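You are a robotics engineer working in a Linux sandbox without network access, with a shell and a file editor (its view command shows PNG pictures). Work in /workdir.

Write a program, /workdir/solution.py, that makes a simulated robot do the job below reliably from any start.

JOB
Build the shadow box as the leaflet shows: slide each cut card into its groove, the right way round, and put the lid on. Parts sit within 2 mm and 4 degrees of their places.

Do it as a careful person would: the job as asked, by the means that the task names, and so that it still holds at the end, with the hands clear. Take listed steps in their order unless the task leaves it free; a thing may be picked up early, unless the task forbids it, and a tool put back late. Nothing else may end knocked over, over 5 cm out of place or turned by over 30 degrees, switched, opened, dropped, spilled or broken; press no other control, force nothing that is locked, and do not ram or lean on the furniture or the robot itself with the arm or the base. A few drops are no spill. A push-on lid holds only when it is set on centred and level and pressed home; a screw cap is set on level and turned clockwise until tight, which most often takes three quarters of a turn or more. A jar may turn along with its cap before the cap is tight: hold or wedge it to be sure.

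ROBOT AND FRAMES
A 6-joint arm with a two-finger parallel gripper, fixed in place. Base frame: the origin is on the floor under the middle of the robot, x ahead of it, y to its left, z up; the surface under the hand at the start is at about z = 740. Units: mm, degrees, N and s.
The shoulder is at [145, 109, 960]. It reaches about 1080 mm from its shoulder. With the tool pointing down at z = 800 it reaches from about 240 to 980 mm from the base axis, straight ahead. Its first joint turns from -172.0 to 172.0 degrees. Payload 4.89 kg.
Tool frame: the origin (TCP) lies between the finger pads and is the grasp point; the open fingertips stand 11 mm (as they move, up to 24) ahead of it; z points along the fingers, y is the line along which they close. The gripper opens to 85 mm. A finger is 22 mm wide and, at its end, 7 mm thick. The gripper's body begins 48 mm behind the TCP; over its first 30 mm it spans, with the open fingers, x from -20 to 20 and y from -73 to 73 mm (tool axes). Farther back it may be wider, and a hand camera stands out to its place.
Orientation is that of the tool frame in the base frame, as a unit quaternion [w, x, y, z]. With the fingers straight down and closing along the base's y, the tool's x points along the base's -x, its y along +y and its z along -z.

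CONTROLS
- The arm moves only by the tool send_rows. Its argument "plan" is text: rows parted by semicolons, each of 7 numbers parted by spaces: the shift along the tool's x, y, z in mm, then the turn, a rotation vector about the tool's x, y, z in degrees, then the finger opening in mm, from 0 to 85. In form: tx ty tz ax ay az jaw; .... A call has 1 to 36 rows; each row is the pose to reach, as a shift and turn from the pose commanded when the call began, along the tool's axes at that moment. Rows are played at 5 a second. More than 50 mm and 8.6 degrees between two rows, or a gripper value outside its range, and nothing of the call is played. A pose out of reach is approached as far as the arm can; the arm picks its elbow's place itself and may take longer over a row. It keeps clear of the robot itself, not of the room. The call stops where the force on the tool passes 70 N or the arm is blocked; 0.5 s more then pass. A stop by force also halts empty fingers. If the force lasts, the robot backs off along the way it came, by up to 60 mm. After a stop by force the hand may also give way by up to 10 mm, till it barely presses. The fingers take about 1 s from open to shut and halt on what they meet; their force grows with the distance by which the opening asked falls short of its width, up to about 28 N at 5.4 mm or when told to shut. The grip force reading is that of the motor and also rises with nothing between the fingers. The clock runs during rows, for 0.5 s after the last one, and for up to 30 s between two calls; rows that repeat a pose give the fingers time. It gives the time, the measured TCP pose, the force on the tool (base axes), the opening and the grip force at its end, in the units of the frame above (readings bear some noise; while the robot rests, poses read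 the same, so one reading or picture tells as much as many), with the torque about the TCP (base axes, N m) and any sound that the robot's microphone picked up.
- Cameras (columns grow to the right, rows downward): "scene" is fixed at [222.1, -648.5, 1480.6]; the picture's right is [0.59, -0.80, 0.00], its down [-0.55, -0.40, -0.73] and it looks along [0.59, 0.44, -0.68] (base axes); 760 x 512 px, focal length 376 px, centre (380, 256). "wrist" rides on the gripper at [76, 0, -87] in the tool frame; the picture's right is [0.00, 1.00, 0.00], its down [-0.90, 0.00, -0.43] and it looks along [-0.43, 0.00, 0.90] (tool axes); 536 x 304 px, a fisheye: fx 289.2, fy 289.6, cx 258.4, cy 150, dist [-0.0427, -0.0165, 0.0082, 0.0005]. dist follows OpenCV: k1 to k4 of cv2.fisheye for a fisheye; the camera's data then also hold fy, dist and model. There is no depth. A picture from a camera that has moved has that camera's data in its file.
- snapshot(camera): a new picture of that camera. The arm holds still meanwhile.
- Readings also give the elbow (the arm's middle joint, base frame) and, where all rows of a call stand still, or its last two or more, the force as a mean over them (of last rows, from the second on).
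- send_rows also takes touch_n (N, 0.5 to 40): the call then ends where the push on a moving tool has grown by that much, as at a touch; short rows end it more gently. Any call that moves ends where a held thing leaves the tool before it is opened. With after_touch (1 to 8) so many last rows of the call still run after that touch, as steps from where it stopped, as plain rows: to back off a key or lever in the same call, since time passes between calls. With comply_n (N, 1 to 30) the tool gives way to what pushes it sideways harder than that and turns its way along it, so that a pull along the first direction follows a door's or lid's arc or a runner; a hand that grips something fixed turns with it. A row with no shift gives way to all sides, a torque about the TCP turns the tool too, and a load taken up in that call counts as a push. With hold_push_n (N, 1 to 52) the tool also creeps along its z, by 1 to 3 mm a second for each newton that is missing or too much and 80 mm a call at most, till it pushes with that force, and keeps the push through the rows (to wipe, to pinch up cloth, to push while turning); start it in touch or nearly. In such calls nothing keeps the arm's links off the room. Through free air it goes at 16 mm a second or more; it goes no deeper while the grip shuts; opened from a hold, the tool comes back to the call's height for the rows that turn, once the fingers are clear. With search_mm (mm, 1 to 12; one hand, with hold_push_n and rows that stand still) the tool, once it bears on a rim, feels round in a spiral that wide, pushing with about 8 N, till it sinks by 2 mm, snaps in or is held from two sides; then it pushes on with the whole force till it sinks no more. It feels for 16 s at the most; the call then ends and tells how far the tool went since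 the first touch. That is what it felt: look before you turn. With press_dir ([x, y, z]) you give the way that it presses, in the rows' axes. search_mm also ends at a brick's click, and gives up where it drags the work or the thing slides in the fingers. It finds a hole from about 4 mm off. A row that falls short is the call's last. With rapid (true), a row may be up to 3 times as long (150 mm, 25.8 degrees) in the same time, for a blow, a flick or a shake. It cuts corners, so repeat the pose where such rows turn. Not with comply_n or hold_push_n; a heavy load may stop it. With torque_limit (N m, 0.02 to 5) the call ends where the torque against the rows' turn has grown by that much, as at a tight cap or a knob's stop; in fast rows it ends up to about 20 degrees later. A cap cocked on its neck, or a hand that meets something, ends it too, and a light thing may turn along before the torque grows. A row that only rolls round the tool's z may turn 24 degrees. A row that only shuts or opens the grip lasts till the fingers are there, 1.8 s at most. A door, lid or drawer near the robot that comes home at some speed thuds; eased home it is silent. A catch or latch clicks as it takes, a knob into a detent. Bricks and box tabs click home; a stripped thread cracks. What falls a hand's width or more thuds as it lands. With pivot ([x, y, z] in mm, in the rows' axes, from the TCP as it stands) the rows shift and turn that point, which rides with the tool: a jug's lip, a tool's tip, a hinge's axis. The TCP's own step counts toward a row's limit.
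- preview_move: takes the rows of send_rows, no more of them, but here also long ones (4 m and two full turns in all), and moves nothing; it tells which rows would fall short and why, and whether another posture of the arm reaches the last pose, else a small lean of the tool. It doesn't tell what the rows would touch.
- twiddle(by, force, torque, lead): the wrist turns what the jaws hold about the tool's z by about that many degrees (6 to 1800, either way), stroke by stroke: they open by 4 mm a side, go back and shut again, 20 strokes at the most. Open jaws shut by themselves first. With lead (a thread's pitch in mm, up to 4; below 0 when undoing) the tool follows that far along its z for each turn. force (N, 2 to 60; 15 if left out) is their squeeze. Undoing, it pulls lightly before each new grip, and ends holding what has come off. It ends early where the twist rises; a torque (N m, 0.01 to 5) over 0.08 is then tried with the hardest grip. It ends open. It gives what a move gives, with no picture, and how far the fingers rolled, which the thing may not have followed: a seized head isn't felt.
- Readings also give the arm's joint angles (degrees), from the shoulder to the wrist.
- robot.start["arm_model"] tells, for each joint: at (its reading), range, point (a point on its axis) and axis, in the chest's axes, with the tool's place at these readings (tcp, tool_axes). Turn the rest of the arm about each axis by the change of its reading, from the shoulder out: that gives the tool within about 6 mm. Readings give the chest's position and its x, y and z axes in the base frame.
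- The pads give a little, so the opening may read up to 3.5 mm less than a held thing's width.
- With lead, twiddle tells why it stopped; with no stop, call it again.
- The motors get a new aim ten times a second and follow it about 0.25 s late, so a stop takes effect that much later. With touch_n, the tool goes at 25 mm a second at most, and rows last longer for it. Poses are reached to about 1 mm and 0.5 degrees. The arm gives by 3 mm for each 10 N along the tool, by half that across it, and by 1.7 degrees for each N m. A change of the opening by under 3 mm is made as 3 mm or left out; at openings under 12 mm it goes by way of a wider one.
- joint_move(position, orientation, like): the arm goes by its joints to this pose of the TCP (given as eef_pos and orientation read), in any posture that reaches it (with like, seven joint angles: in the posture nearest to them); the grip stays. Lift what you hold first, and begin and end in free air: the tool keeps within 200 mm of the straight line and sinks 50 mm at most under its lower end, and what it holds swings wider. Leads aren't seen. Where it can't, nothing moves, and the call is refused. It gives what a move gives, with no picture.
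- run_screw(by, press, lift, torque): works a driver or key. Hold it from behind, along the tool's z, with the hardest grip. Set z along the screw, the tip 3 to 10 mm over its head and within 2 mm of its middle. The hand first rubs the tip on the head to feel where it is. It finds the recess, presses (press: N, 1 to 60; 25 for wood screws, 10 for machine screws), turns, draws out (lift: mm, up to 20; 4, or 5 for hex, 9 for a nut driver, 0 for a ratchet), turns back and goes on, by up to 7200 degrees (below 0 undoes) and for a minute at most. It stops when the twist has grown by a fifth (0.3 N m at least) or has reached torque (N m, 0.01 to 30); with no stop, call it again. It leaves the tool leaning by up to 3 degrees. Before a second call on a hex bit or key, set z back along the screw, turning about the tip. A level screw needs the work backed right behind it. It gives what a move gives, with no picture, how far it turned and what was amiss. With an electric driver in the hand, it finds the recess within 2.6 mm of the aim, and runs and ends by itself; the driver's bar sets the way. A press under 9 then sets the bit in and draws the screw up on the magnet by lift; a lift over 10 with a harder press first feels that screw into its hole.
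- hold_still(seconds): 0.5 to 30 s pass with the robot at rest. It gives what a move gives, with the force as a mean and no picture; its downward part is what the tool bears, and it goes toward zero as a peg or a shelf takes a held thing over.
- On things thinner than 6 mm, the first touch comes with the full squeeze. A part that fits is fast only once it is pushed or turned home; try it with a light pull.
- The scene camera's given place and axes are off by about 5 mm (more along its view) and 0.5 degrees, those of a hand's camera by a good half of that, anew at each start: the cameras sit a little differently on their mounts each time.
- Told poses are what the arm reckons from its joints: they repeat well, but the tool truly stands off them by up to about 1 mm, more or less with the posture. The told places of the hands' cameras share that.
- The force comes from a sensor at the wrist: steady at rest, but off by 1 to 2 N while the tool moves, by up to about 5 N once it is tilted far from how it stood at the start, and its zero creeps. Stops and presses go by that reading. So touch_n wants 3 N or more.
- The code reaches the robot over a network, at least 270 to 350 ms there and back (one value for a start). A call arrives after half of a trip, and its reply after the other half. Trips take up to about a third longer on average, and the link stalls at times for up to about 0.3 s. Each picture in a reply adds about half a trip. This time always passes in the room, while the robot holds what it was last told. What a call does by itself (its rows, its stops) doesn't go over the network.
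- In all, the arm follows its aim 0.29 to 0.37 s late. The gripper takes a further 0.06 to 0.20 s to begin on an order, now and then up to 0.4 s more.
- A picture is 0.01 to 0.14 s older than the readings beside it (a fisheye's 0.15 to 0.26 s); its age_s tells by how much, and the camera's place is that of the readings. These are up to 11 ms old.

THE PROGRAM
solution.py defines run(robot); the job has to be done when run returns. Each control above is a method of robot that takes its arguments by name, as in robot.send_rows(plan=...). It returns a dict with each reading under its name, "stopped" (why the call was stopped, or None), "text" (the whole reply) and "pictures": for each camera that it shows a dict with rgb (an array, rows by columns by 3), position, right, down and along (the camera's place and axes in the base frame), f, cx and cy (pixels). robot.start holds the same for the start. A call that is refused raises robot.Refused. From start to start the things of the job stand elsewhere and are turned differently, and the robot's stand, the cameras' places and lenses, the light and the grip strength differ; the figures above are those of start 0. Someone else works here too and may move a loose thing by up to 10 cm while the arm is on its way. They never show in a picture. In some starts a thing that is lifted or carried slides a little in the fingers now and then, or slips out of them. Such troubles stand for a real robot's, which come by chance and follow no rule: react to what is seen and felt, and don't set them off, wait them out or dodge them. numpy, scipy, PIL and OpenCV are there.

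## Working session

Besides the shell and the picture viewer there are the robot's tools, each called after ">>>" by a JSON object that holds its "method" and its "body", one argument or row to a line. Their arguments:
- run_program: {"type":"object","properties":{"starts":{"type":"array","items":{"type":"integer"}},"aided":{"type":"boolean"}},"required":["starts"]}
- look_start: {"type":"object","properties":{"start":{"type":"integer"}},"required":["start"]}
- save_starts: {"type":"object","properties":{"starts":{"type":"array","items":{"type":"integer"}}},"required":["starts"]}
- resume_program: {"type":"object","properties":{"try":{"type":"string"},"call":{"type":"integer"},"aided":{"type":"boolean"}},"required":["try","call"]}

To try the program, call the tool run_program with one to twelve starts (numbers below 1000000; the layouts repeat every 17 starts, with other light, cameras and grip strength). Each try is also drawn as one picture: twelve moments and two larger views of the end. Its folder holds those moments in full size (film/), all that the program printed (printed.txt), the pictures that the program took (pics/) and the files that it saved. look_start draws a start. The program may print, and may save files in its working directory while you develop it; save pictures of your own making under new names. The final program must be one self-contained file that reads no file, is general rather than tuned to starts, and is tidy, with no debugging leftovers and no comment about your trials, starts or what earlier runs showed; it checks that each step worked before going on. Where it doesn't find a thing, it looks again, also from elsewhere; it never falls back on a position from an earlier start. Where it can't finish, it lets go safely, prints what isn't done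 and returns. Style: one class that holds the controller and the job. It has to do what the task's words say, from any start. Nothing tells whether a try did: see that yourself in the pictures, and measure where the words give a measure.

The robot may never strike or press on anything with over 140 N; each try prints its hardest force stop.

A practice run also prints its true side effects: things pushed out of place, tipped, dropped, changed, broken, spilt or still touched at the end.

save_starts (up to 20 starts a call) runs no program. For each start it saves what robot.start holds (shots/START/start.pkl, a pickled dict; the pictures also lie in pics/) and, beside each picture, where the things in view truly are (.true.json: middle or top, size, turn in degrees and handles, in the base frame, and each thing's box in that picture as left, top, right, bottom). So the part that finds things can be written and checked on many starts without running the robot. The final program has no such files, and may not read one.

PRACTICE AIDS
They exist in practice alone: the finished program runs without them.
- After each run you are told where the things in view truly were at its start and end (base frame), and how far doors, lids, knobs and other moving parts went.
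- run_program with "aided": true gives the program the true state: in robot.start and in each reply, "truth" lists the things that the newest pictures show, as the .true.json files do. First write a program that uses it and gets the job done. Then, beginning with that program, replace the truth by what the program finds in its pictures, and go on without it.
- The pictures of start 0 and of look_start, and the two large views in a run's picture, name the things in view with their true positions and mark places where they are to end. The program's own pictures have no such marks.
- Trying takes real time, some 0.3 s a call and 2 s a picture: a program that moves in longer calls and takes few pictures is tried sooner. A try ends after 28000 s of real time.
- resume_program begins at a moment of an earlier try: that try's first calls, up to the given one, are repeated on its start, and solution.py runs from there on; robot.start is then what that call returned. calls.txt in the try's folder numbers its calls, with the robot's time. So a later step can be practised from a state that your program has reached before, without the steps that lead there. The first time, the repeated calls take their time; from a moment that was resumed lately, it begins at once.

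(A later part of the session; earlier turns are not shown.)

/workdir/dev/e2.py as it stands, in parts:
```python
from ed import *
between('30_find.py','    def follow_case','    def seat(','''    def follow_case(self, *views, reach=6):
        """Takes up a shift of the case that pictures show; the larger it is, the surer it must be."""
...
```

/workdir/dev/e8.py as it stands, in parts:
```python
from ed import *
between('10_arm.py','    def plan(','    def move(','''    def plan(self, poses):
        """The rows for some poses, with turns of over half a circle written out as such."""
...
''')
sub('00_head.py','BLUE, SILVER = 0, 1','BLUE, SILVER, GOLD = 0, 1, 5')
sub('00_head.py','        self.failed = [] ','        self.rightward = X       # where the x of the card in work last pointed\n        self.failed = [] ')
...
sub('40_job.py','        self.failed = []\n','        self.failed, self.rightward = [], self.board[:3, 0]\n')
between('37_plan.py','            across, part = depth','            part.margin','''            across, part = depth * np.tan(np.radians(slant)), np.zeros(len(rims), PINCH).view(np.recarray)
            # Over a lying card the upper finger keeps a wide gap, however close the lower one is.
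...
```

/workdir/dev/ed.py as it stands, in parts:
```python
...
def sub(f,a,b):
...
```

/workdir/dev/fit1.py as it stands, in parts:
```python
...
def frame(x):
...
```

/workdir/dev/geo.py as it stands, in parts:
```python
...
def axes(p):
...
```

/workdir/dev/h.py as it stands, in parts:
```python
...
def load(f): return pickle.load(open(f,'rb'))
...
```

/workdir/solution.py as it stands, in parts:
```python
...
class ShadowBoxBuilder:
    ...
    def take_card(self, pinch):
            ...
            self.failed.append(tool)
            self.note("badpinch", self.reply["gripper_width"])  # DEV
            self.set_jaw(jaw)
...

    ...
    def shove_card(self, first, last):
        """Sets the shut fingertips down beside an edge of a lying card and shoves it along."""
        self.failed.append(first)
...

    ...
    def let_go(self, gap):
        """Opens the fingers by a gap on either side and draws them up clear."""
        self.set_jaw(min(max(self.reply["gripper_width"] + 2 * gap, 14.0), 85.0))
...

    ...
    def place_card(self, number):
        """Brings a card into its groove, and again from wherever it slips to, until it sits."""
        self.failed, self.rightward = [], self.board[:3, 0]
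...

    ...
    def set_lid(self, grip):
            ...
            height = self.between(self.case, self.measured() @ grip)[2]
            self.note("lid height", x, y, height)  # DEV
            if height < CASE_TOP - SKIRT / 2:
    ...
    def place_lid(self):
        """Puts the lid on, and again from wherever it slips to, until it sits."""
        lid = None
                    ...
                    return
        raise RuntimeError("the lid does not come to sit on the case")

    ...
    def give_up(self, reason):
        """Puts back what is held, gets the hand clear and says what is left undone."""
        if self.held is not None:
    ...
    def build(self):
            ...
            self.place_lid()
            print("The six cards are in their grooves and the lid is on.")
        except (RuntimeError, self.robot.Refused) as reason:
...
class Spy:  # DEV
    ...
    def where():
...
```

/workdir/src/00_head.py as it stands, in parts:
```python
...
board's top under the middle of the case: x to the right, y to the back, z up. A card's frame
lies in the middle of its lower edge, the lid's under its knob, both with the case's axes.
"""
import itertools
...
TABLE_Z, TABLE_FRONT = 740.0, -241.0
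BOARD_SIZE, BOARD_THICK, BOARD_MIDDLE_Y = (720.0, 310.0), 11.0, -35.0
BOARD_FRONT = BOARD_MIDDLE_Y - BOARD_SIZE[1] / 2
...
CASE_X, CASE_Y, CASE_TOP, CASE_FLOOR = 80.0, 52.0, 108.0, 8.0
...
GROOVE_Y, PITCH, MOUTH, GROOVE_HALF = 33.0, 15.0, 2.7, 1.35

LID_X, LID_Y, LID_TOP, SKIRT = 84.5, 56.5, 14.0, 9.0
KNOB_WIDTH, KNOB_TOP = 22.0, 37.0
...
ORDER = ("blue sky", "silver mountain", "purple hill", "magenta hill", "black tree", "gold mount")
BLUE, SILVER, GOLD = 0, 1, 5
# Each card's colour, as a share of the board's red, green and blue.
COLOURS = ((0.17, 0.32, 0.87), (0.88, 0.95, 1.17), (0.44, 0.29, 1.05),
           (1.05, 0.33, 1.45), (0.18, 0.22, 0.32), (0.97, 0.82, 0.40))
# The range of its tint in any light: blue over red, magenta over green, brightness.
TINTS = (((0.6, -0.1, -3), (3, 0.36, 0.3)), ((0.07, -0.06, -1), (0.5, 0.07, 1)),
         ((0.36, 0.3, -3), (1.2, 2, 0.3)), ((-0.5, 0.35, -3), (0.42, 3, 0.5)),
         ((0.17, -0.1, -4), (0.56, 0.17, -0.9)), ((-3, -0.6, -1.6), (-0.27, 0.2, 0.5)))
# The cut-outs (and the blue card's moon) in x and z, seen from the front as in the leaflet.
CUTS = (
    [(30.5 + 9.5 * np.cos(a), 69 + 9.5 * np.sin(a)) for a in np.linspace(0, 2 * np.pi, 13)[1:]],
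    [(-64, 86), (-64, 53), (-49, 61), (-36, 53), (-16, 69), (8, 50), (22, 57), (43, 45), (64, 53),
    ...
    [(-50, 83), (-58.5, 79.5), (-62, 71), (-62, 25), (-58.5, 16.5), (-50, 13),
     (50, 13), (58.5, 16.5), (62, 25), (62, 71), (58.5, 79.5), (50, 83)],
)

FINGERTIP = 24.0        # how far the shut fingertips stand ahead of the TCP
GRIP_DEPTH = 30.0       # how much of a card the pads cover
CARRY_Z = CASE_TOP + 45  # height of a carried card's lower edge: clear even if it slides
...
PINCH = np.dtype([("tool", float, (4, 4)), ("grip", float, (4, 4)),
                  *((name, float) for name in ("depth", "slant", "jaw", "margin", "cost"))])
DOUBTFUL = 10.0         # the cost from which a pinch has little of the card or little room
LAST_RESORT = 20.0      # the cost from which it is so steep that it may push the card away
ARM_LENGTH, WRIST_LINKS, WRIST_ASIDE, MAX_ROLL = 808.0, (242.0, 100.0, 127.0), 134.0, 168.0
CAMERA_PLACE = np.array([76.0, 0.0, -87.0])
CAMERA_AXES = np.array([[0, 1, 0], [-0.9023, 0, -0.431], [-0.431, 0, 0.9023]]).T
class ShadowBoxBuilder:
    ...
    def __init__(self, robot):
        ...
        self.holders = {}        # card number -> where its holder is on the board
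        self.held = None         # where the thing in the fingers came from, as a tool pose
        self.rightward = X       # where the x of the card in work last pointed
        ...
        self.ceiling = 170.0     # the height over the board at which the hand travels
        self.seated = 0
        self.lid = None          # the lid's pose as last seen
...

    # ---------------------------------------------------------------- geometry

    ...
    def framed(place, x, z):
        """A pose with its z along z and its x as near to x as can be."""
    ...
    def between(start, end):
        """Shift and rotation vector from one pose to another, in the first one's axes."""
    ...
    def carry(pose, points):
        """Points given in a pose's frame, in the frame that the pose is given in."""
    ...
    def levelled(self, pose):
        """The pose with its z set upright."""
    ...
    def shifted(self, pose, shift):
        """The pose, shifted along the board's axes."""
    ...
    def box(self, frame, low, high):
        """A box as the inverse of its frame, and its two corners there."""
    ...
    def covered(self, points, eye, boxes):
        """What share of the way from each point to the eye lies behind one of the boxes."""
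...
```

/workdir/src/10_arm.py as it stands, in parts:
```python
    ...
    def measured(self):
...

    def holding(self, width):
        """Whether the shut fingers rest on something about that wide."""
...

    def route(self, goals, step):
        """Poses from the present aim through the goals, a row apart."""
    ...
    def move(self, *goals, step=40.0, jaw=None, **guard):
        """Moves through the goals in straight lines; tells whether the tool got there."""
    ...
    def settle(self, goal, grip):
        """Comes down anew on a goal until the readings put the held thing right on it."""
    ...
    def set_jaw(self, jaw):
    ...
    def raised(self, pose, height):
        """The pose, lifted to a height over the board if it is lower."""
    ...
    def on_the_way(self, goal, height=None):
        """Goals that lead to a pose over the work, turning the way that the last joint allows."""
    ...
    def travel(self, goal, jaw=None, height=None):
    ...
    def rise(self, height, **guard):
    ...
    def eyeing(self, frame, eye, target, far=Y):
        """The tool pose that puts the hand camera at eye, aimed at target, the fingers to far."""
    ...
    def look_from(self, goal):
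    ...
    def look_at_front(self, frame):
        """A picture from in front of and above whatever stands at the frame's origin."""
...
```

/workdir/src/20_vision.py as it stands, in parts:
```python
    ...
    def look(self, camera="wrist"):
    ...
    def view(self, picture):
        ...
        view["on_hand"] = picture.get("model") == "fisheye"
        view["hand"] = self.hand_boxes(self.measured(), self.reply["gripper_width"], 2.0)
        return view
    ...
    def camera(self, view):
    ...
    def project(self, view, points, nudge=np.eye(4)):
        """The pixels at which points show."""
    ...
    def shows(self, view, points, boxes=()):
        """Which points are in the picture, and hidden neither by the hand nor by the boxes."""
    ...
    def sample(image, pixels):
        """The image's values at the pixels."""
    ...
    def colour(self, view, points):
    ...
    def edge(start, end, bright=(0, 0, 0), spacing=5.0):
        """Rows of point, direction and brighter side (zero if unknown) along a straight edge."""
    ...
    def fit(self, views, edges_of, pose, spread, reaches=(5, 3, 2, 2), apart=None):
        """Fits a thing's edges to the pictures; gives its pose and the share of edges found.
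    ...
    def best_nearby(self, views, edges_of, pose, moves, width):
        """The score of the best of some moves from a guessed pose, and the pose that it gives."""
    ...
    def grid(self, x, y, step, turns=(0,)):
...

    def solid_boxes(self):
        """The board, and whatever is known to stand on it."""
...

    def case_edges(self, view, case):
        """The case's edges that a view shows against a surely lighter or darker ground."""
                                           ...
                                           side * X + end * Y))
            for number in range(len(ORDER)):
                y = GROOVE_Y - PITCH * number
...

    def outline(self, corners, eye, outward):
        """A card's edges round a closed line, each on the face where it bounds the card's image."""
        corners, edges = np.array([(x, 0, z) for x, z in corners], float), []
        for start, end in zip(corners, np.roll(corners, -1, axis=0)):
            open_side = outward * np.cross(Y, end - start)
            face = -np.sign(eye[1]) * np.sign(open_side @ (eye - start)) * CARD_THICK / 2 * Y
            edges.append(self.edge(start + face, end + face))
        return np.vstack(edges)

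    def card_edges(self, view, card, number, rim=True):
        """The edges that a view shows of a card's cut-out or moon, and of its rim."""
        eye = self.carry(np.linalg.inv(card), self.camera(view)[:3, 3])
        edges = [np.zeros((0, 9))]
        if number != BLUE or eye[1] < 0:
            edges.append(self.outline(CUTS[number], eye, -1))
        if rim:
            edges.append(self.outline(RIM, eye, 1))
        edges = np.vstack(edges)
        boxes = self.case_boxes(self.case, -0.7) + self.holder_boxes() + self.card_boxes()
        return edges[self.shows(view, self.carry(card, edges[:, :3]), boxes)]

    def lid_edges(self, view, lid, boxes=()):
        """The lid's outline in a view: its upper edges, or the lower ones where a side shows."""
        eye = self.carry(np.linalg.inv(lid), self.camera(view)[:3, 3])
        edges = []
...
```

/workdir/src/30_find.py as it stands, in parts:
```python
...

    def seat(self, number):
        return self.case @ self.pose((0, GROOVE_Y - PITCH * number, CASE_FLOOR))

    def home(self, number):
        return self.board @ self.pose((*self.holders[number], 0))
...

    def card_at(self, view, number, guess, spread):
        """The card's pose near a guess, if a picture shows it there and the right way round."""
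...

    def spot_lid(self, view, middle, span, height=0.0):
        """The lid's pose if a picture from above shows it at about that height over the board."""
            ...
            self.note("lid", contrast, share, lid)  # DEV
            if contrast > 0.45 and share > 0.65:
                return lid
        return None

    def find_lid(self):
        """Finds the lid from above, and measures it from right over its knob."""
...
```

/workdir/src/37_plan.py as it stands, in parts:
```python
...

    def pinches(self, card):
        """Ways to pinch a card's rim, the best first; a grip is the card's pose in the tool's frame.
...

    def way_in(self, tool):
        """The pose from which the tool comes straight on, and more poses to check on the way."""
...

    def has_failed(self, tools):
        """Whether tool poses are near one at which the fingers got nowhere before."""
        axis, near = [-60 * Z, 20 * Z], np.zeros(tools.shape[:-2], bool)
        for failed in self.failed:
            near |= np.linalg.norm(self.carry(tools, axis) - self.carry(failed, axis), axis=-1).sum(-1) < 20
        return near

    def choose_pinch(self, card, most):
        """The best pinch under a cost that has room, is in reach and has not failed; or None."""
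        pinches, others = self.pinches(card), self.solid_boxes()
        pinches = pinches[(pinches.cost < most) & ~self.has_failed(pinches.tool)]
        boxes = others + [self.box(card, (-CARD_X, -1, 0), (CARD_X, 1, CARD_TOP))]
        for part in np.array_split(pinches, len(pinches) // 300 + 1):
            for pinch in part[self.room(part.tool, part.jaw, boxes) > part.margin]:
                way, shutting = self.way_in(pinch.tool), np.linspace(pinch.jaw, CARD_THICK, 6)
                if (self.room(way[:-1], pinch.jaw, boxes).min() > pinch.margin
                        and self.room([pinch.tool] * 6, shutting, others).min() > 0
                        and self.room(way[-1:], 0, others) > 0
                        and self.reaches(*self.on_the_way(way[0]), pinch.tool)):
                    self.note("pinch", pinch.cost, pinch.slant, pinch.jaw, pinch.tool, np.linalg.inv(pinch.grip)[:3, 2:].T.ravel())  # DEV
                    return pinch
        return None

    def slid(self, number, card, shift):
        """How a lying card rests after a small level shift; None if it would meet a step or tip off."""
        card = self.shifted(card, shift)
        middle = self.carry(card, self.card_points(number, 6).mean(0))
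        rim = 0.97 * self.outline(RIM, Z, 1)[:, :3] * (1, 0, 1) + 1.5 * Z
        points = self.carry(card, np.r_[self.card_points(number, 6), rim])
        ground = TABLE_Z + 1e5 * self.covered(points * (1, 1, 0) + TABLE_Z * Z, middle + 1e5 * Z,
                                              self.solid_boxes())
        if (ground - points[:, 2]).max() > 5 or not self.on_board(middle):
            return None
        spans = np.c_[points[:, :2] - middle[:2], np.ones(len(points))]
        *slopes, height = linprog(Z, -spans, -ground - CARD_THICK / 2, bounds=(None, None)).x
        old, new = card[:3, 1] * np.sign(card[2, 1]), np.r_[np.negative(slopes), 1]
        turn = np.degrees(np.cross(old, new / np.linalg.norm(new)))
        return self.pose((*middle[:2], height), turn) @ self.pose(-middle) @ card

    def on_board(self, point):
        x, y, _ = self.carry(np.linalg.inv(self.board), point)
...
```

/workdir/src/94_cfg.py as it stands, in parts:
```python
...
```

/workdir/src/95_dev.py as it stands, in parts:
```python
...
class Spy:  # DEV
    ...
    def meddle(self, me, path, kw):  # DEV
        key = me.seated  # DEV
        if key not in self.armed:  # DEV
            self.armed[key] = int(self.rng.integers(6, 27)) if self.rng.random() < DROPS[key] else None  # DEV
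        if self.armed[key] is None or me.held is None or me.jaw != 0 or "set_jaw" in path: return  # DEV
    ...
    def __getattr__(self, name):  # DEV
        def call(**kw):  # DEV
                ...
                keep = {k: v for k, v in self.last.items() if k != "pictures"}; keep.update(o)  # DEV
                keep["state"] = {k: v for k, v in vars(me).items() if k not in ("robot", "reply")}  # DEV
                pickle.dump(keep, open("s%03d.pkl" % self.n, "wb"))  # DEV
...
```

View /tmp/a.png

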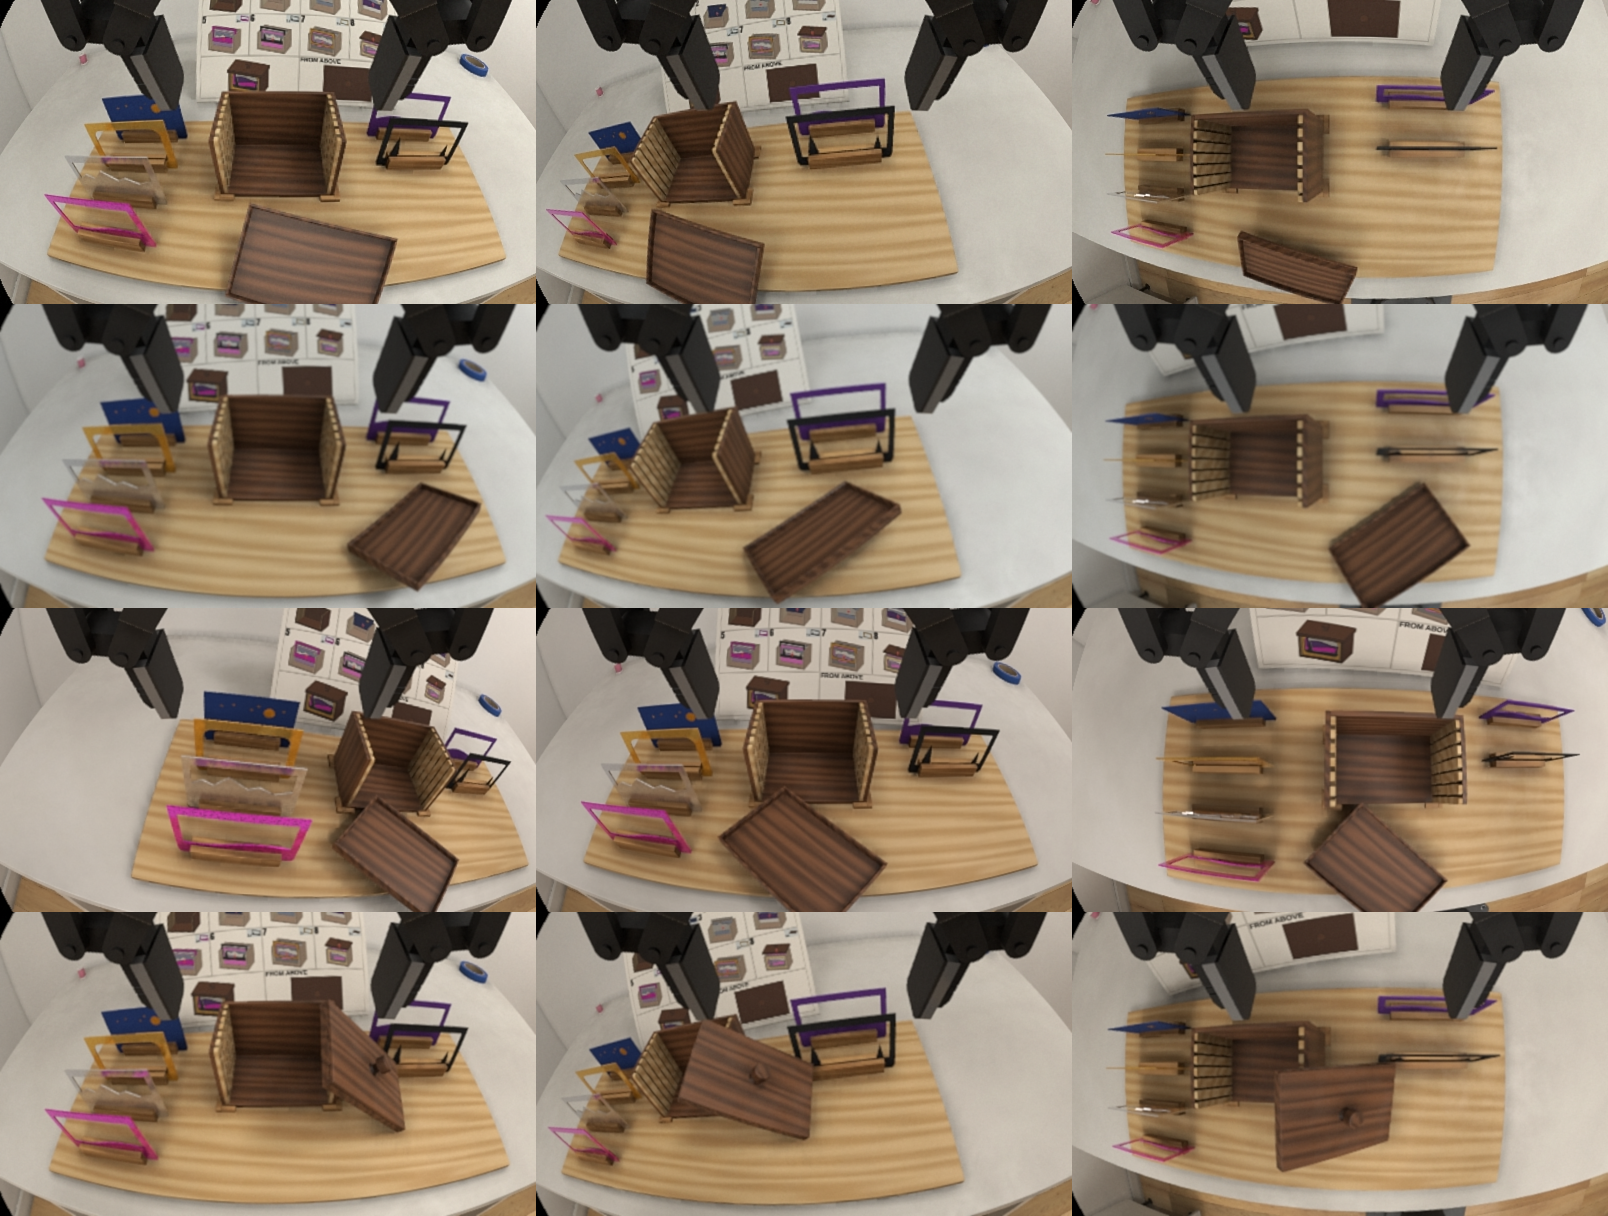

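```bash
cd /workdir; cp -r src /tmp/src_before_plate; cat > /tmp/e.py <<'EOF'
import sys,re; sys.path.insert(0,'/workdir/dev')
from ed import *
# ---- head
sub('00_head.py','''lies in the middle of its lower edge, the lid's under its knob, both with the case's axes.
''','''lies in the middle of its lower edge, with the case's axes. Cards and lid are both "plates": the
lid's frame is that of a thick card with the knob on its front.
''')
between('00_head.py','LID_X, LID_Y','# Each card','''LID_X, LID_Y, LID_THICK, SKIRT = 84.5, 56.5, 14.0, 9.0
KNOB_RADIUS, KNOB_HEIGHT = 11.0, 23.0
# The lid's frame as seen from the middle of its underside, with the knob up.
LID_LYING = np.array([[1, 0, 0, 0], [0, 0, 1, -LID_Y], [0, -1, 0, LID_THICK / 2], [0, 0, 0, 1]])

CARD_X, CARD_TOP, CARD_THICK = 73.0, 98.0, 2.0
PARTS = ("blue sky card", "silver mountain card", "purple hill card", "magenta hill card",
         "black tree card", "gold mount card", "lid")
CARDS, BLUE, SILVER, GOLD, LID = range(6), 0, 1, 5, 6
''')
sub('00_head.py','''((-3, -0.6, -1.6), (-0.27, 0.2, 0.5)))
# The cut-outs (and the blue card's moon) in x and z, seen from the front as in the leaflet.
CUTS = (
    [(30.5 + 9.5 * np.cos(a), 69 + 9.5 * np.sin(a)) for a in np.linspace(0, 2 * np.pi, 13)[1:]],''','''((-3, -0.6, -1.6), (-0.27, 0.2, 0.5)),
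         ((-0.3, 0.05, -3), (0.45, 0.35, -0.25)))
# The cut-outs (or the moon, or the knob) in x and z, seen from the front as in the leaflet.
CIRCLE = np.array([(np.cos(a), np.sin(a)) for a in np.radians(range(0, 360, 30))])
CUTS = (
    (30.5, 69) + 9.5 * CIRCLE,''')
sub('00_head.py','''(58.5, 79.5), (50, 83)],
''','''(58.5, 79.5), (50, 83)],
    (0, LID_Y) + KNOB_RADIUS * CIRCLE,
''')
sub('00_head.py','# The range of its tint','# The range of each part\'s tint')
between('00_head.py','PINCH = ','DOUBTFUL','''PINCH = np.dtype([("tool", float, (4, 4)), ("grip", float, (4, 4)), ("direct", bool),
                  *((name, float) for name in ("depth", "slant", "width", "jaw", "margin", "cost"))])
''')
between('00_head.py','        self.held = None','    # ------','''        self.held = None         # the pinch by which a part is in the fingers
        self.ceiling = 170.0     # the height over the board at which the hand travels
        self.random = np.random.default_rng(0)
        self.begin(BLUE)

    def begin(self, part):
        """Turns to a part; all parts before it are in place."""
        self.part = part
        self.half, self.top, self.thick = ((LID_X, 2 * LID_Y, LID_THICK) if part == LID
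                                           else (CARD_X, CARD_TOP, CARD_THICK))
        self.rim = [(-self.half, self.top), (-self.half, 0), (self.half, 0), (self.half, self.top)]
        self.failed = []         # tool poses at which the fingers got nowhere with it
        self.rightward = None    # where its x pointed when it was last held
        self.lid = None          # where the lid lies in the way, if that has been looked up

''')
between('10_arm.py','    def holding','    def route','''    def holding(self):
        """Whether the shut fingers still have the part that they took."""
        return (self.held is not None
                and abs(self.reply["gripper_width"] - self.held.width) < 0.4 * self.held.width)

''')
# ---- vision
between('20_vision.py','    def solid_boxes','    def case_edges','''    def plate_boxes(self, plate, part):
        """A card or the lid as a solid slab, and the lid's knob."""
        if part != LID:
            return [self.box(plate, (-CARD_X, -CARD_THICK / 2, 0), (CARD_X, CARD_THICK / 2, CARD_TOP))]
        lid = plate @ np.linalg.inv(LID_LYING)
        knob = np.array([KNOB_RADIUS, KNOB_RADIUS, 0])
        return [self.box(lid, (-LID_X, -LID_Y, 0), (LID_X, LID_Y, LID_THICK)),
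                self.box(lid, -knob, knob + (LID_THICK + KNOB_HEIGHT) * Z)]

    def solid_boxes(self):
        """The board, and whatever is known to stand on it but the part in work."""
        half = np.array([*BOARD_SIZE, 0]) / 2
        boxes = [self.box(self.board, BOARD_MIDDLE_Y * Y - half - BOARD_THICK * Z,
                          BOARD_MIDDLE_Y * Y + half)]
        if self.lid is not None:
            boxes += self.plate_boxes(self.lid, LID)
        return boxes + self.case_boxes(self.case, 0) + self.holder_boxes() + self.card_boxes()

    def corners(self, plate):
        return self.carry(plate, [(x, side * self.thick / 2, z)
                                  for x, z in self.rim for side in (-1, 1)])

    def plate_points(self, step):
        """Points spread over the solid of the part in work."""
        spots = itertools.product(np.linspace(4 - self.half, self.half - 4, int(140 / step) + 1),
                                  np.linspace(5, self.top - 5, int(90 / step) + 1))
        cut = np.array(CUTS[self.part], np.float32)
        return np.array([(x, 0, z) for x, z in spots if self.part in (BLUE, LID)
                         or cv2.pointPolygonTest(cut, (x, z), True) < -2])

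''')
between('20_vision.py','    def outline','    def lid_edges','''    def outline(self, corners, eye, outward):
        """A plate's edges round a closed line, each on the face where it bounds the image."""
        corners, edges = np.array([(x, 0, z) for x, z in corners], float), []
        for start, end in zip(corners, np.roll(corners, -1, axis=0)):
            open_side = outward * np.cross(Y, end - start)
            face = -np.sign(eye[1]) * np.sign(open_side @ (eye - start)) * self.thick / 2 * Y
            edges.append(self.edge(start + face, end + face))
        return np.vstack(edges)

    def plate_edges(self, view, plate, rim=True):
        """The edges that a view shows of the part's cut-out, moon or knob, and of its rim."""
        eye = self.carry(np.linalg.inv(plate), self.camera(view)[:3, 3])
        edges = [np.zeros((0, 9))]
        if self.part not in (BLUE, LID) or eye[1] < 0:
            edges.append(self.outline(CUTS[self.part], eye, -1))
            if self.part == LID:
                edges[-1][:, 1] = -LID_THICK / 2 - KNOB_HEIGHT
        if rim:
            edges.append(self.outline(self.rim, eye, 1))
        edges = np.vstack(edges)
        boxes = self.case_boxes(self.case, -0.7) + self.holder_boxes() + self.card_boxes()
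        return edges[self.shows(view, self.carry(plate, edges[:, :3]), boxes)]

''')
sub('20_vision.py','"""The lid\'s outline in a view: its upper edges, or the lower ones where a side shows."""','"""A lying lid\'s outline, dark on light: upper edges, or lower ones where a side shows."""')
for f in ('20_vision.py','30_find.py'):
    s=open('src/'+f).read().replace('LID_TOP','LID_THICK').replace('self.seated','self.part').replace('range(len(ORDER))','CARDS'); open('src/'+f,'w').write(s)
# ---- find
between('30_find.py','    def seat(','    def home(','''    def seat(self, part):
        """Where a part is to end."""
        if part == LID:
            return self.case @ self.pose((CASE_TOP - SKIRT) * Z) @ LID_LYING
        return self.case @ self.pose((0, GROOVE_Y - PITCH * part, CASE_FLOOR))

''')
between('30_find.py','    def card_at','    def spot_lid','''    def card_at(self, view, guess, spread):
        """The card's pose near a guess, if a picture shows it there and the right way round."""
        def cut_of(view, card):
            return self.plate_edges(view, card, rim=False)

        card, share = self.fit([view], self.plate_edges, guess, spread, (4, 3, 2, 2))
        moves = self.grid(1.5, 1.5, 0.75)
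        straight, mirrored = (self.best_nearby([view], cut_of, pose, moves, 1.5)[0]
                              for pose in (card, card @ self.pose(turn=180 * Z)))
        self.note("card", self.part, share, straight, mirrored, self.between(guess, card))  # DEV
        return card if share > 0.68 and straight > max(mirrored - 0.05, 0.3) else None

    def card_in_holder(self):
        """The card's pose if a picture shows it standing in its holder."""
        home = self.home(self.part)
        view = self.look_at_front(home)
        guess = self.best_nearby([view], self.plate_edges, home, self.grid(60, 0, 1.5), 1.5)[1]
        card = self.card_at(view, guess, (5, 0.5, 0.5, 1.5, 1, 0.5))
        return None if card is None else self.levelled(card)

    def card_in_groove(self):
        """The card's pose if a picture shows it in its groove."""
        view = self.look_at_front(self.seat(self.part))
        self.follow_case(view)
        return self.card_at(view, self.seat(self.part), (0.3, 0.2, 2, 0.3, 0.3, 0.1))

    def sits(self, plate):
        """Whether a pose is that of the part all the way home."""
        if plate is None:
            return False
        miss = abs(self.between(self.seat(self.part), plate))
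        self.note("miss", miss)  # DEV
        return (miss < ((4, 3, 4, 2.5, 2.5, 2.5) if self.part == LID else (5, 5, 2.5, 4, 2.5, 2.5))).all()

''')
sub('30_find.py','''            if contrast > 0.45 and share > 0.65:
                return lid
''','''            if contrast > 0.45 and share > 0.65:
                level = lid[2, 2] > np.cos(np.radians(2.5))
                return (self.levelled(lid) if level else lid) @ LID_LYING
''')
between('30_find.py','    def find_lid',None,'''    def lid_on_board(self):
        """The lid's pose if it shows from above, measured from right over its knob."""
        lid = self.spot_lid(self.look_from(self.overview(120)), self.board, 450)
        for _ in range(3):
            if lid is None:
                break
            over = self.levelled(lid @ np.linalg.inv(LID_LYING))
            goal = over @ self.framed((0, 0, 180), -Y, -Z)
            if self.room([goal], 85, self.solid_boxes()) < 15:
                break
            lid, former = self.spot_lid(self.look_from(goal), over, 230), lid
            if lid is not None and np.linalg.norm(self.between(former, lid)[:3]) < 15:
                return lid
        return None

    def lid_on_case(self):
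        """The lid's pose if a picture shows it lying on top of the case."""
        view = self.look_from(self.case @ self.framed((0, 45, 260), -Y, -Z))
        return self.spot_lid(view, self.case, 230, CASE_TOP - SKIRT)
''')
EOF
python3 /tmp/e.py
cat > src/35_search.py <<'EOF'

    # ---------------------------------------------------------------- finding a fallen part

    def tint_map(self, view):
        """Per pixel: how far off the part's tint shows, how far one sees, and if tint tells."""
        rows, columns = view["image"].shape[:2]
        slope = np.dstack(np.meshgrid(range(columns), range(rows))) - (view["cx"], view["cy"])
        slope = slope / (view["f"], view["fy"])
        radius, angles = np.linalg.norm(slope, axis=2) + 1e-9, np.linspace(0, 1.4, 50)
        angle = np.interp(radius, angles * np.polyval([*view["dist"][::-1], 1], angles ** 2), angles)
        rays = np.dstack([slope * (np.sin(angle) / radius)[..., None], np.cos(angle)])[::2, ::2]
        eye, far = self.camera(view)[:3, 3], self.carry(self.camera(view), 1000 * rays)
        table = self.box(self.board, (-500, -230, -BOARD_THICK), (500, 500, -BOARD_THICK - 1))
        depth, to_table, to_case = (
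            cv2.resize(1000 * (1 - self.covered(far, eye, boxes)), (columns, rows),
                       interpolation=cv2.INTER_NEAREST)
            for boxes in (view["hand"] + self.solid_boxes(), [table], self.case_boxes(self.case, 4)))
        ratio = np.log((view["image"] + 0.02) / (self.board_colour(view) + 0.02))
        tint = ratio @ TINT_AXES
        low, high = TINTS[self.part]
        alike = ((tint > low) & (tint < high)).all(2)
        tells = np.ones_like(alike)
        nearest, farthest = cv2.erode(depth, np.ones((7, 7))), cv2.dilate(depth, np.ones((7, 7)))
        if self.part == LID:        # of the same wood as the case
            tells = ~alike | (to_case > 999)
        if self.part == SILVER:     # a mirror: as grey as the table, or as dark as the case
            tells = np.where(farthest > 999, ~alike, alike | (tint[..., 2] > low[2] + 0.4))
            alike |= ((nearest > 999) & (to_table < 999)
                      & (abs(tint - 0.05 * X) < (0.12, 0.07, 0.6)).all(2))
        depth[(radius > 0.95) | (nearest < 150)] = 0
        depth[[0, -1]] = depth[:, [0, -1]] = 0
        off = cv2.distanceTransform(1 - cv2.medianBlur(alike.astype(np.uint8), 3), cv2.DIST_L2, 3)
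        return np.dstack([off, depth, tells]).astype(np.float32)

    def read_map(self, view, points):
        """For points: how many pixels off the tint, which are seen, and where tint tells."""
        off, depth, tells = np.moveaxis(self.sample(view["map"], self.project(view, points)), -1, 0)
        return off, np.linalg.norm(self.camera(view)[:3, 3] - points, axis=-1) < depth + 4, tells

    def plate_scores(self, views, poses, points, edges, blur):
        """How well poses cover the part's tint, and lay its edges on edges in the pictures."""
        across = np.cross(Y, edges[:, 3:6]) * (self.thick / 2 + blur)
        points, left, right = (self.carry(poses, some)
                               for some in (points, edges[:, :3] + across, edges[:, :3] - across))
        scores = -1.0 * len(views) * (points[..., 2] < TABLE_Z - 2).mean(1)
        for view in views:
            sight = self.camera(view)[:3, 3] - points.mean(1)
            facing = abs((sight * poses[:, :3, 1]).sum(1)) / np.linalg.norm(sight, axis=1) + 0.1
            off, seen, tells = self.read_map(view, points)
            steps = np.linalg.norm(self.colour(view, left) - self.colour(view, right), axis=-1)
            by_tint = seen * tells * (np.exp(-off / blur) - 0.45)
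            by_edges = self.read_map(view, left)[1] * (np.tanh(steps / 0.25) - 0.4)
            scores += facing * (by_tint.mean(1) + by_edges.mean(1))
        return scores / len(views)

    def plate_guesses(self, views, count=6000):
        """Poses through spots in space at which the pictures agree on the part's tint."""
        spots = np.mgrid[-420:420:5, -260:260:5, -10:240:5].reshape(3, -1).T
        spots, votes = self.carry(self.board, spots), np.zeros(len(spots))
        for view in views:
            off, seen, tells = self.read_map(view, spots)
            votes += seen * tells * np.where(off < 1, 1, np.where(off < 4, 0, -1.5))
        spots = spots[np.argsort(-votes)[:min((votes > 1.4).sum(), 3000)]]
        if len(spots) < 10:
            return np.array([self.board])
        a, b, c = spots[self.random.integers(len(spots), size=(3, 10 * count))]
        normals = np.cross(b - a, c - a)
        sizes = np.linalg.norm(normals, axis=1)
        good = np.argsort((sizes < 500) | (np.linalg.norm([b - a, c - a], axis=2).max(0) > 175),
                          kind="stable")[:count]
        y = (normals[good] + 1e-6) / (sizes[good, None] + 1e-6)
        x = np.cross(y, self.random.normal(size=(count, 3)))
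        x /= np.linalg.norm(x, axis=1, keepdims=True)
        poses = self.pose(a[good], np.zeros((count, 3)))
        poses[:, :3, :3] = np.stack([x, y, np.cross(x, y)], axis=2)
        through = self.random.choice(self.plate_points(13), count)
        return poses @ self.pose(-through, np.zeros((count, 3)))

    def home_in(self, views, poses):
        """The best pose for the part that can be bred from rough guesses."""
        points = self.plate_points(13)
        lines = [self.rim] if self.part == LID else [self.rim, CUTS[self.part]]
        edges = np.vstack([self.outline(corners, Z, 1) for corners in lines])[::3]
        for spread, keep in zip(np.geomspace(12, 0.6, 16), np.geomspace(120, 6, 16)):
            blur = max(spread / 2, 0.7)
            scores = self.plate_scores(views, poses, points, edges, blur)
            poses = poses[np.argsort(-scores)[:int(keep)]]
            moves = self.random.normal(size=(2, int(2400 / keep), 3)) * spread
            moves *= self.random.random(moves.shape) < 0.5
            moves = self.about_middle(self.pose(moves[0], 0.7 * moves[1]))
            trials = poses[:, None] @ np.r_[self.flips(), moves]
            scores = self.plate_scores(views, trials.reshape(-1, 4, 4), points, edges, blur)
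            poses = trials[range(len(poses)), scores.reshape(len(poses), -1).argmax(1)]
        return poses[self.plate_scores(views, poses, points, edges, 0.7).argmax()]

    def about_middle(self, moves):
        return self.pose(self.top / 2 * Z) @ moves @ self.pose(-self.top / 2 * Z)

    def flips(self):
        """The four ways to fill the same outline: as it is, or turned about x, y or z."""
        return self.about_middle(self.pose(turn=180 * np.eye(4)[:, 1:]))

    def plate_anywhere(self, views):
        """The part's pose, however it lies, from pictures from several sides; or None."""
        for view in views:
            view["map"] = self.tint_map(view)
        guesses = self.plate_guesses(views), np.array([*self.stands(17)])
        starts = [(plate, (3, 3, 3, 2, 2, 2)) for poses in guesses
                  for plate in self.home_in(views, poses) @ self.flips()]
        slots = [self.seat(LID)] if self.part == LID else [*map(self.seat, CARDS[self.part:]),
                                                            self.home(self.part)]
        starts += [(slot @ flip, (1, 0.3, 1, 0.3, 0.3, 0.2))
                   for slot in slots for flip in self.flips()[::3]]
        reaches = (7, 5, 3, 2, 2) if self.part == LID else (3, 3, 2, 2)
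        fits = [self.fit(views, self.plate_edges, *start, reaches) for start in starts]
        proofs = [(share - 0.62) * sum(len(self.plate_edges(view, plate)) for view in views)
                  + 3 * plate[2, 2] for plate, share in fits]
        plate, share = fits[np.argmax(proofs)]
        self.note("anywhere", max(proofs), np.array([share]), plate, np.array([f[1] for f in fits]), np.round(proofs))  # DEV
        if self.part == GOLD and self.rightward is not None and plate[:3, 0] @ self.rightward < 0:
            plate = plate @ self.flips()[3]     # its two faces look alike
        if self.part == LID and plate[:3, 0] @ self.board[:3, 0] < 0:
            plate = plate @ self.flips()[2]     # and so do the lid's two ends
        return plate if share > 0.69 and max(proofs) > 55 else None

    def search(self):
        """Looks all over the board for the part, and anew at the case and at the lid."""
        self.ceiling, views = 260.0, []
        for eyes in SEARCH_EYES:
            views += [self.look_from(self.eyeing(self.board, eye, (0.8 * eye[0], 5, 30)))
                      for eye in eyes]
            if not self.follow_case(*views, reach=18):
                self.case_shows(self.look_from(self.overview()))
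            if self.part != LID:
                self.lid = self.spot_lid(views[3], self.board, 450)
            plate = self.plate_anywhere(views)
            if plate is not None:
                self.ceiling = max(170.0, self.corners(plate)[:, 2].max() - self.board[2, 3] + 70)
                return plate
        raise RuntimeError(f"the {PARTS[self.part]} is nowhere to be seen")
EOF
cat > /tmp/e.py <<'EOF'
import sys,re; sys.path.insert(0,'/workdir/dev')
from ed import *
sub('00_head.py','''# The cut-outs (or''','''TINT_AXES = np.column_stack([(Z - X) / 2 ** 0.5, (X - 2 * Y + Z) / 6 ** 0.5, (X + Y + Z) / 3])
# The cut-outs (or''')
sub('00_head.py','''CAMERA_PLACE =''','''# From where the hand camera looks for a fallen part, round by round.
SEARCH_EYES = (((-230, -290, 330), (0, -290, 330), (230, -290, 330), (150, 0, 420), (-120, -40, 400)),
               ((-300, -170, 340), (-60, 110, 380), (120, 130, 400), (330, -150, 360)),
               ((-130, -250, 300), (130, -250, 300), (0, -60, 350)))
CAMERA_PLACE =''')
between('37_plan.py','    def pinches','    def way_in','''    def rim_pinches(self, plate):
        """Ways to pinch a plate's rim; a grip is the plate's pose in the tool's frame.

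        Where there is no room for the hand in the plate's plane, it comes at a slant: the lower
        finger then scoops the rim up. On a card that stands in a slot, that would lever the board.
        """
        spots = [(x, z, normal) for z, normal in ((self.top, 0), (0, 180))
                 for x in (0, -22, 22, -44, 44, -61, 61)]
        spots += [(side * self.half, z, side * 90) for side in (-1, 1)
                  for z in np.linspace(12, self.top - 12, 5)]
        ways = [(x, z, normal + lean, roll, abs(lean) / 50 + (abs(x) + self.top - z) / 250)
                for x, z, normal in spots for lean in range(-40, 41, 10) for roll in (0, 180)]
        x, z, way, roll, plain = np.array(ways).T
        rims = (self.pose(np.outer(x, X) + np.outer(z, Z), np.outer(way + 180, Y))
                @ self.pose(turn=np.outer(roll, Z)))
        if self.part != LID:
            plain += 1.5 * np.ceil((np.minimum(abs(way), 360 - abs(way)) - 55) / 100)
        lying, upright, found = abs(plate[2, 1]) > 0.7, abs(plate[2, 1]) < 0.06, []
        for depth, shallow in ((GRIP_DEPTH, 0), (20, 0.4), (12, 1.5), (7, 3)):
            grips = np.linalg.inv(rims @ self.pose((depth - FINGERTIP) * Z))
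            direct = self.lead_home(grips) & (self.part != LID)
            for (gap, narrow), slant in itertools.product(
                    ((14, 0), (7, 0.4), (3.5, 1.2), (1.6, 4)),
                    (0, -12, 12, -24, 24, -36, 36, -48, 48, -58, 58)):
                # Over a lying plate the upper finger keeps a wide gap, however close the lower is.
                across, spare = depth * np.tan(np.radians(slant)), max(8 - gap, 0) / 2 * lying
                some = np.zeros(len(rims), PINCH).view(np.recarray)
                some.tool = (plate @ self.pose(spare * np.sign(plate[2, 1]) * Y) @ rims
                             @ self.pose(turn=slant * X) @ self.pose((0, across, depth - FINGERTIP)))
                some.grip, some.direct = grips, direct & (abs(slant) < 15)
                some.depth, some.slant, some.width = depth, abs(slant), self.thick
                some.jaw = self.thick + 2 * (gap + spare + abs(across))
                some.margin = min(gap / 3.5 - 0.2, 2.5)
                some.cost = (plain + roll / 900 + 1.5 * ~direct + shallow + narrow + (slant / 20) ** 2
                             + LAST_RESORT * (abs(slant) > (0 if upright else 40)))
                found.append(some)
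        return found

    def knob_pinches(self, lid):
        """Ways to take the lid by its knob, along the knob or leaning."""
        roll, lean = np.array([*itertools.product(range(-180, 180, 15), range(-60, 61, 15))]).T
        height = LID_THICK + 4 + 9 * abs(np.sin(np.radians(lean)))
        tools = (self.pose(np.outer(height, Z), np.outer(roll, Z)) @ self.framed((0, 0, 0), -Y, -Z)
                 @ self.pose(turn=np.outer(lean, Y)) @ self.pose(-FINGERTIP * Z))
        found = []
        for flip in self.flips()[::2]:
            some = np.zeros(len(tools), PINCH).view(np.recarray)
            some.grip = np.linalg.inv(tools) @ LID_LYING
            some.tool, some.direct = lid @ flip @ np.linalg.inv(some.grip), self.lead_home(some.grip)
            some.depth, some.width, some.jaw, some.margin = 12, 2 * KNOB_RADIUS, 55, 1.5
            some.cost = abs(roll) / 200 + abs(lean) / 60 - 3
            found.append(some[some.direct])
        return found

    def pinches(self, plate):
        """Ways to take the part that have not failed, the best first."""
        found = self.rim_pinches(plate) + (self.knob_pinches(plate) if self.part == LID else [])
        found = np.concatenate(found).view(np.recarray)
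        tilt = np.degrees(np.arccos(np.clip(-found.tool[:, 2, 2], -1, 1)))
        found.cost += np.maximum(tilt - 45, 0) / 15
        found = found[(tilt < 80) & (found.jaw < 70) & ~self.has_failed(found.tool)]
        return found[np.argsort(found.cost)]

    def lead_home(self, grips):
        """Whether the part, held in these ways, can go straight down into its place."""
        tools = self.seat(self.part) @ np.linalg.inv(grips)
        rooms = [self.room(self.shifted(tools, up * Z), 14, []) for up in (30, CARRY_Z)]
        if self.part == LID:
            return (tools[:, 2, 2] < -0.45) & (np.minimum(*rooms) > 0)
        x, _, z = np.linalg.inv(grips)[:, :3, 3].T
        return (tools[:, 2, 2] < -0.75) & (abs(x) < 52) & (z > 70) & (np.minimum(*rooms) > 0)

''')
between('37_plan.py','    def has_failed',None,'''    def has_failed(self, tools):
        """Whether tool poses are near one at which the fingers got nowhere before."""
        axis, near = [-60 * Z, 20 * Z], np.zeros(tools.shape[:-2], bool)
        for failed in self.failed:
            apart = self.carry(tools, axis) - self.carry(failed, axis)
            near |= np.linalg.norm(apart, axis=-1).sum(-1) < 20
        return near

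    def choose_pinch(self, plate, most=np.inf):
        """The best pinch under a cost that has room and is in reach; or None."""
        pinches, others = self.pinches(plate), self.solid_boxes()
        pinches, boxes = pinches[pinches.cost < most], others + self.plate_boxes(plate, self.part)
        for some in np.array_split(pinches, len(pinches) // 300 + 1):
            for pinch in some[self.room(some.tool, some.jaw, boxes) > some.margin]:
                way, shutting = self.way_in(pinch.tool), np.linspace(pinch.jaw, pinch.width, 6)
                if (self.room(way[:-1], pinch.jaw, boxes).min() > pinch.margin
                        and self.room([pinch.tool] * 6, shutting, others).min() > 0
                        and self.room(way[-1:], 0, others) > 0
                        and self.reaches(*self.on_the_way(way[0]), pinch.tool)):
                    self.note("pinch", pinch.cost, pinch.slant, pinch.jaw, pinch.tool, np.linalg.inv(pinch.grip)[:3, 2:].T.ravel())  # DEV
                    return pinch
        return None

    def slid(self, card, shift):
        """How a lying card rests after a small shift; None if it would meet a step or tip off."""
        card, solid = self.shifted(card, shift), self.plate_points(6)
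        rim = 0.97 * self.outline(self.rim, Z, 1)[:, :3] * (1, 0, 1) + 1.5 * Z
        middle, points = self.carry(card, solid.mean(0)), self.carry(card, np.r_[solid, rim])
        ground = TABLE_Z + 1e5 * self.covered(points * (1, 1, 0) + TABLE_Z * Z, middle + 1e5 * Z,
                                              self.solid_boxes())
        x, y, _ = self.carry(np.linalg.inv(self.board), middle)
        if ((ground - points[:, 2]).max() > 5 or y < BOARD_FRONT + 10
                or abs(x) > BOARD_SIZE[0] / 2 - 10):
            return None
        spans = np.c_[points[:, :2] - middle[:2], np.ones(len(points))]
        *slopes, height = linprog(Z, -spans, -ground - CARD_THICK / 2, bounds=(None, None)).x
        old, new = card[:3, 1] * np.sign(card[2, 1]), np.r_[np.negative(slopes), 1]
        turn = np.degrees(np.cross(old, new / np.linalg.norm(new)))
        return self.pose((*middle[:2], height), turn) @ self.pose(-middle) @ card

    def fingertip_way(self, card, shift):
        """The first and last pose of shut fingertips that shove a card by an edge; or None."""
        lines = [(self.rim, 1)] + [(CUTS[self.part], -1)] * (self.part != BLUE)
        edges = [self.outline(corners, Z, side) * (1, 0, 1, *[side] * 6) for corners, side in lines]
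        points, along, _ = np.split(np.vstack(edges), 3, axis=1)
        free, heading = np.cross(Y, along), shift @ card[:3, :3] / np.linalg.norm(shift)
        arms = points - self.plate_points(4).mean(0)
        aside, boxes = abs(np.cross(arms, heading)[:, 1]), self.solid_boxes()
        for k in np.argsort(aside + 60 * free @ heading - arms @ heading / 6):
            spot = points[k] + 12 * free[k]
            if (free[k] @ heading > -0.75 or aside[k] > 22
                    or (abs((points - spot) @ np.c_[along[k], free[k]]) < (15, 10)).all(1).any()):
                continue
            place = (*self.carry(card, spot)[:2], self.carry(card, points[k])[2] + FINGERTIP)
            for x in card[:3, :3] @ along[k] * [[1], [-1]]:
                way = [self.framed(place + share * shift, x, -Z) for share in np.linspace(0, 1, 12)]
                if (self.room(self.shifted(way, 3 * Z), 0, boxes).min() > 1.5
                        and not self.has_failed(way[0])
                        and self.reaches(*self.on_the_way(way[0]), way[-1])):
                    return way[0], way[-1]
        return None

    def choose_shove(self, card, most):
        """The fingertips' way that shoves a lying card to a pinch under a cost; or None."""
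        best = None
        for heading in (-90, -60, -120, -30, -150, 0, 180):
            step, pose = self.pose(turn=heading * Z)[:3, 0] * 7, card
            for count in range(1, 34):
                pose = self.slid(pose, step)
                if pose is None:
                    break
                if count > 1 and (count % 4 == 0 or self.slid(pose, step) is None):
                    pinch = self.choose_pinch(pose, most - count / 10)
                    shift = self.board[:3, :3] @ step * count
                    way = None if pinch is None else self.fingertip_way(card, shift)
                    if way is not None:
                        best, most = way, pinch.cost + count / 10 - 0.3
                        self.note("shoveplan", heading, count, most, pose @ self.pose(49 * Z))  # DEV
        return best
''')
EOF
python3 /tmp/e.py
cat > src/40_job.py <<'EOF'

    # ---------------------------------------------------------------- handling the parts

    def take(self, pinch):
        """Takes the part and lifts it clear; gives its pose in the tool's frame."""
        tool, before = pinch.tool, self.way_in(pinch.tool)[0]
        self.travel(self.raised(before, self.ceiling - 30), jaw=pinch.jaw)
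        self.move(before, tool, step=5, touch_n=6)
        if np.linalg.norm(self.between(self.aim, tool)[:3]) < pinch.depth / 3:
            self.set_jaw(0.0)
        # The pads centre the part and square its rim; the round knob they leave turned as it is.
        miss = self.between(self.measured(), tool) * (1, 0, 1, 0, 1, pinch.width > self.thick)
        grip = self.pose(miss[:3], miss[3:]) @ pinch.grip
        excess = self.reply["gripper_width"] - pinch.width
        if self.jaw == 0 and -0.5 * pinch.width < excess < 0.3 * pinch.width + 1 + pinch.slant / 3:
            self.held = pinch
            x = self.between(self.board, tool)[0]
            clear = self.shifted(self.aloft(tool, grip), (np.clip(x, -185, 185) - x) * X)
            self.move(self.shifted(tool, 80 * Z), clear, step=15)
        else:
            self.failed.append(tool)
            self.note("badpinch", self.reply["gripper_width"])  # DEV
            self.set_jaw(pinch.jaw)
            self.move(before, step=10)
        return grip

    def aloft(self, tool, grip):
        """The tool pose, lifted till the held part clears everything."""
        return self.raised(tool, CARRY_Z + tool[2, 3] - self.corners(tool @ grip)[:, 2].min())

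    def can_carry(self, tool, grip):
        return self.reaches(*self.on_the_way(self.aloft(tool, grip)), tool)

    def carry_over(self, tool, grip):
        """Carries the held part to right over a tool pose; tells whether it is still held."""
        poses = self.route(self.on_the_way(self.aloft(tool, grip), CARRY_Z)[1:], 25)
        self.move(*(self.aloft(pose, grip) for pose in poses), step=45)
        return self.holding()

    def let_go(self, gap):
        """Opens the fingers by a gap on either side and draws them up clear."""
        self.set_jaw(min(max(self.reply["gripper_width"] + 2 * gap, 14.0), 85.0))
        self.held = None
        self.rise(170, step=15)

    def stands(self, lean):
        """Poses in which the part stands beside the case and leans to it, the handiest first."""
        for turn, facing, y in ((0, 90, -30), (0, -90, -30), (0, 90, 30), (0, -90, 30),
                                (-90, 90, -15), (90, -90, -15), (-90, 90, 20), (90, -90, 20),
                                (90, 90, 0), (-90, -90, 0), (180, 90, -15), (180, -90, -15)):
            height = 2 * self.half if turn % 180 else self.top
            if self.part != LID or facing < 0:      # the knob outward
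                yield (self.case @ self.pose((-CASE_X - 30 - self.thick, y, 0), lean * Y)
                       @ self.pose(height / 2 * Z, facing * Z) @ self.pose(turn=turn * Y)
                       @ self.pose(-self.top / 2 * Z))

    def lean_on_case(self, grip):
        """Stands the held part against the case's side, or else puts it back where it was."""
        boxes = self.solid_boxes()
        for plate in self.stands(4 + self.thick / 2):
            tool = plate @ np.linalg.inv(grip)
            way = [self.shifted(tool, up * Z) for up in (-6, 20, 45, 80)]
            if (tool[2, 2] < -0.45 and self.room(way, self.held.width + 12, boxes).min() > 2
                    and self.can_carry(tool, grip)):
                self.note("lean", round(plate[2, 2]), plate, tool)  # DEV
                break
        else:
            tool = self.held.tool
            self.note("putback")  # DEV
            self.failed.append(tool)
        if self.carry_over(tool, grip):
            self.move(self.shifted(tool, -6 * Z), step=5, touch_n=5)

    def shove(self, first, last):
        """Sets the shut fingertips down beside an edge of a lying card and shoves it along."""
        self.failed.append(first)
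        self.travel(self.shifted(first, 30 * Z), jaw=0.0)
        self.move(self.shifted(first, -7 * Z), step=3, touch_n=4)
        height = self.aim[2, 3] - first[2, 3]
        self.note("drag", height, first, last)  # DEV
        if height < 3:
            self.move(self.shifted(last, (height - 0.3) * Z), step=5, touch_n=12)
        self.rise(170, step=15)

    def insert_card(self, grip):
        """Slides the held card into its groove as far as the fingers can go; tells if it went."""
        def tool_for(x, y, height):
            card = self.seat(self.part) @ self.pose((x, y, height - CASE_FLOOR))
            return card @ np.linalg.inv(grip)

        # The fingers stay above the back wall and the cards behind, where they have room to open.
        pads = self.carry(np.linalg.inv(grip), [(x, 0, FINGERTIP) for x in (-11, 11)])
        lowest = CASE_TOP + (3 if self.part == BLUE else -1) - pads[:, 2].min()
        if not (self.can_carry(tool_for(0, 0, lowest), grip)
                and self.carry_over(tool_for(0, 0, CARRY_Z), grip)):
            return False
        view = self.look()
        view["hand"].append(self.box(self.measured() @ grip, (-80, -2.5, -30), (80, 2.5, CARD_TOP)))
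        self.follow_case(view)
        for x, y in ((0, 0), (0, 1.2), (0, -1.2), (3, 0), (-3, 0), (0, 2.4), (0, -2.4)):
            entered = self.move(tool_for(x, y, CASE_TOP + 6), step=5, touch_n=6)
            if entered:
                self.settle(self.aim, grip)
                entered = self.move(tool_for(x, y, CASE_TOP - 16), step=2, touch_n=7)
            if not self.holding():
                return False
            self.note("insert", x, y, entered)  # DEV
            if entered:
                self.move(tool_for(0, 0, lowest), step=5, touch_n=9)
                return True
            self.rise(tool_for(x, y, CASE_TOP + 10)[2, 3] - self.board[2, 3], step=8)
        self.move(self.aloft(self.aim, grip), step=15)
        return False

    def set_lid(self, grip):
        """Presses the held lid on, or at least lays it on the case; tells if it got there."""
        def tool_for(x, y, height):
            return self.case @ self.pose((x, y, height)) @ LID_LYING @ np.linalg.inv(grip)

        if not (self.can_carry(tool_for(0, 0, CASE_TOP), grip)
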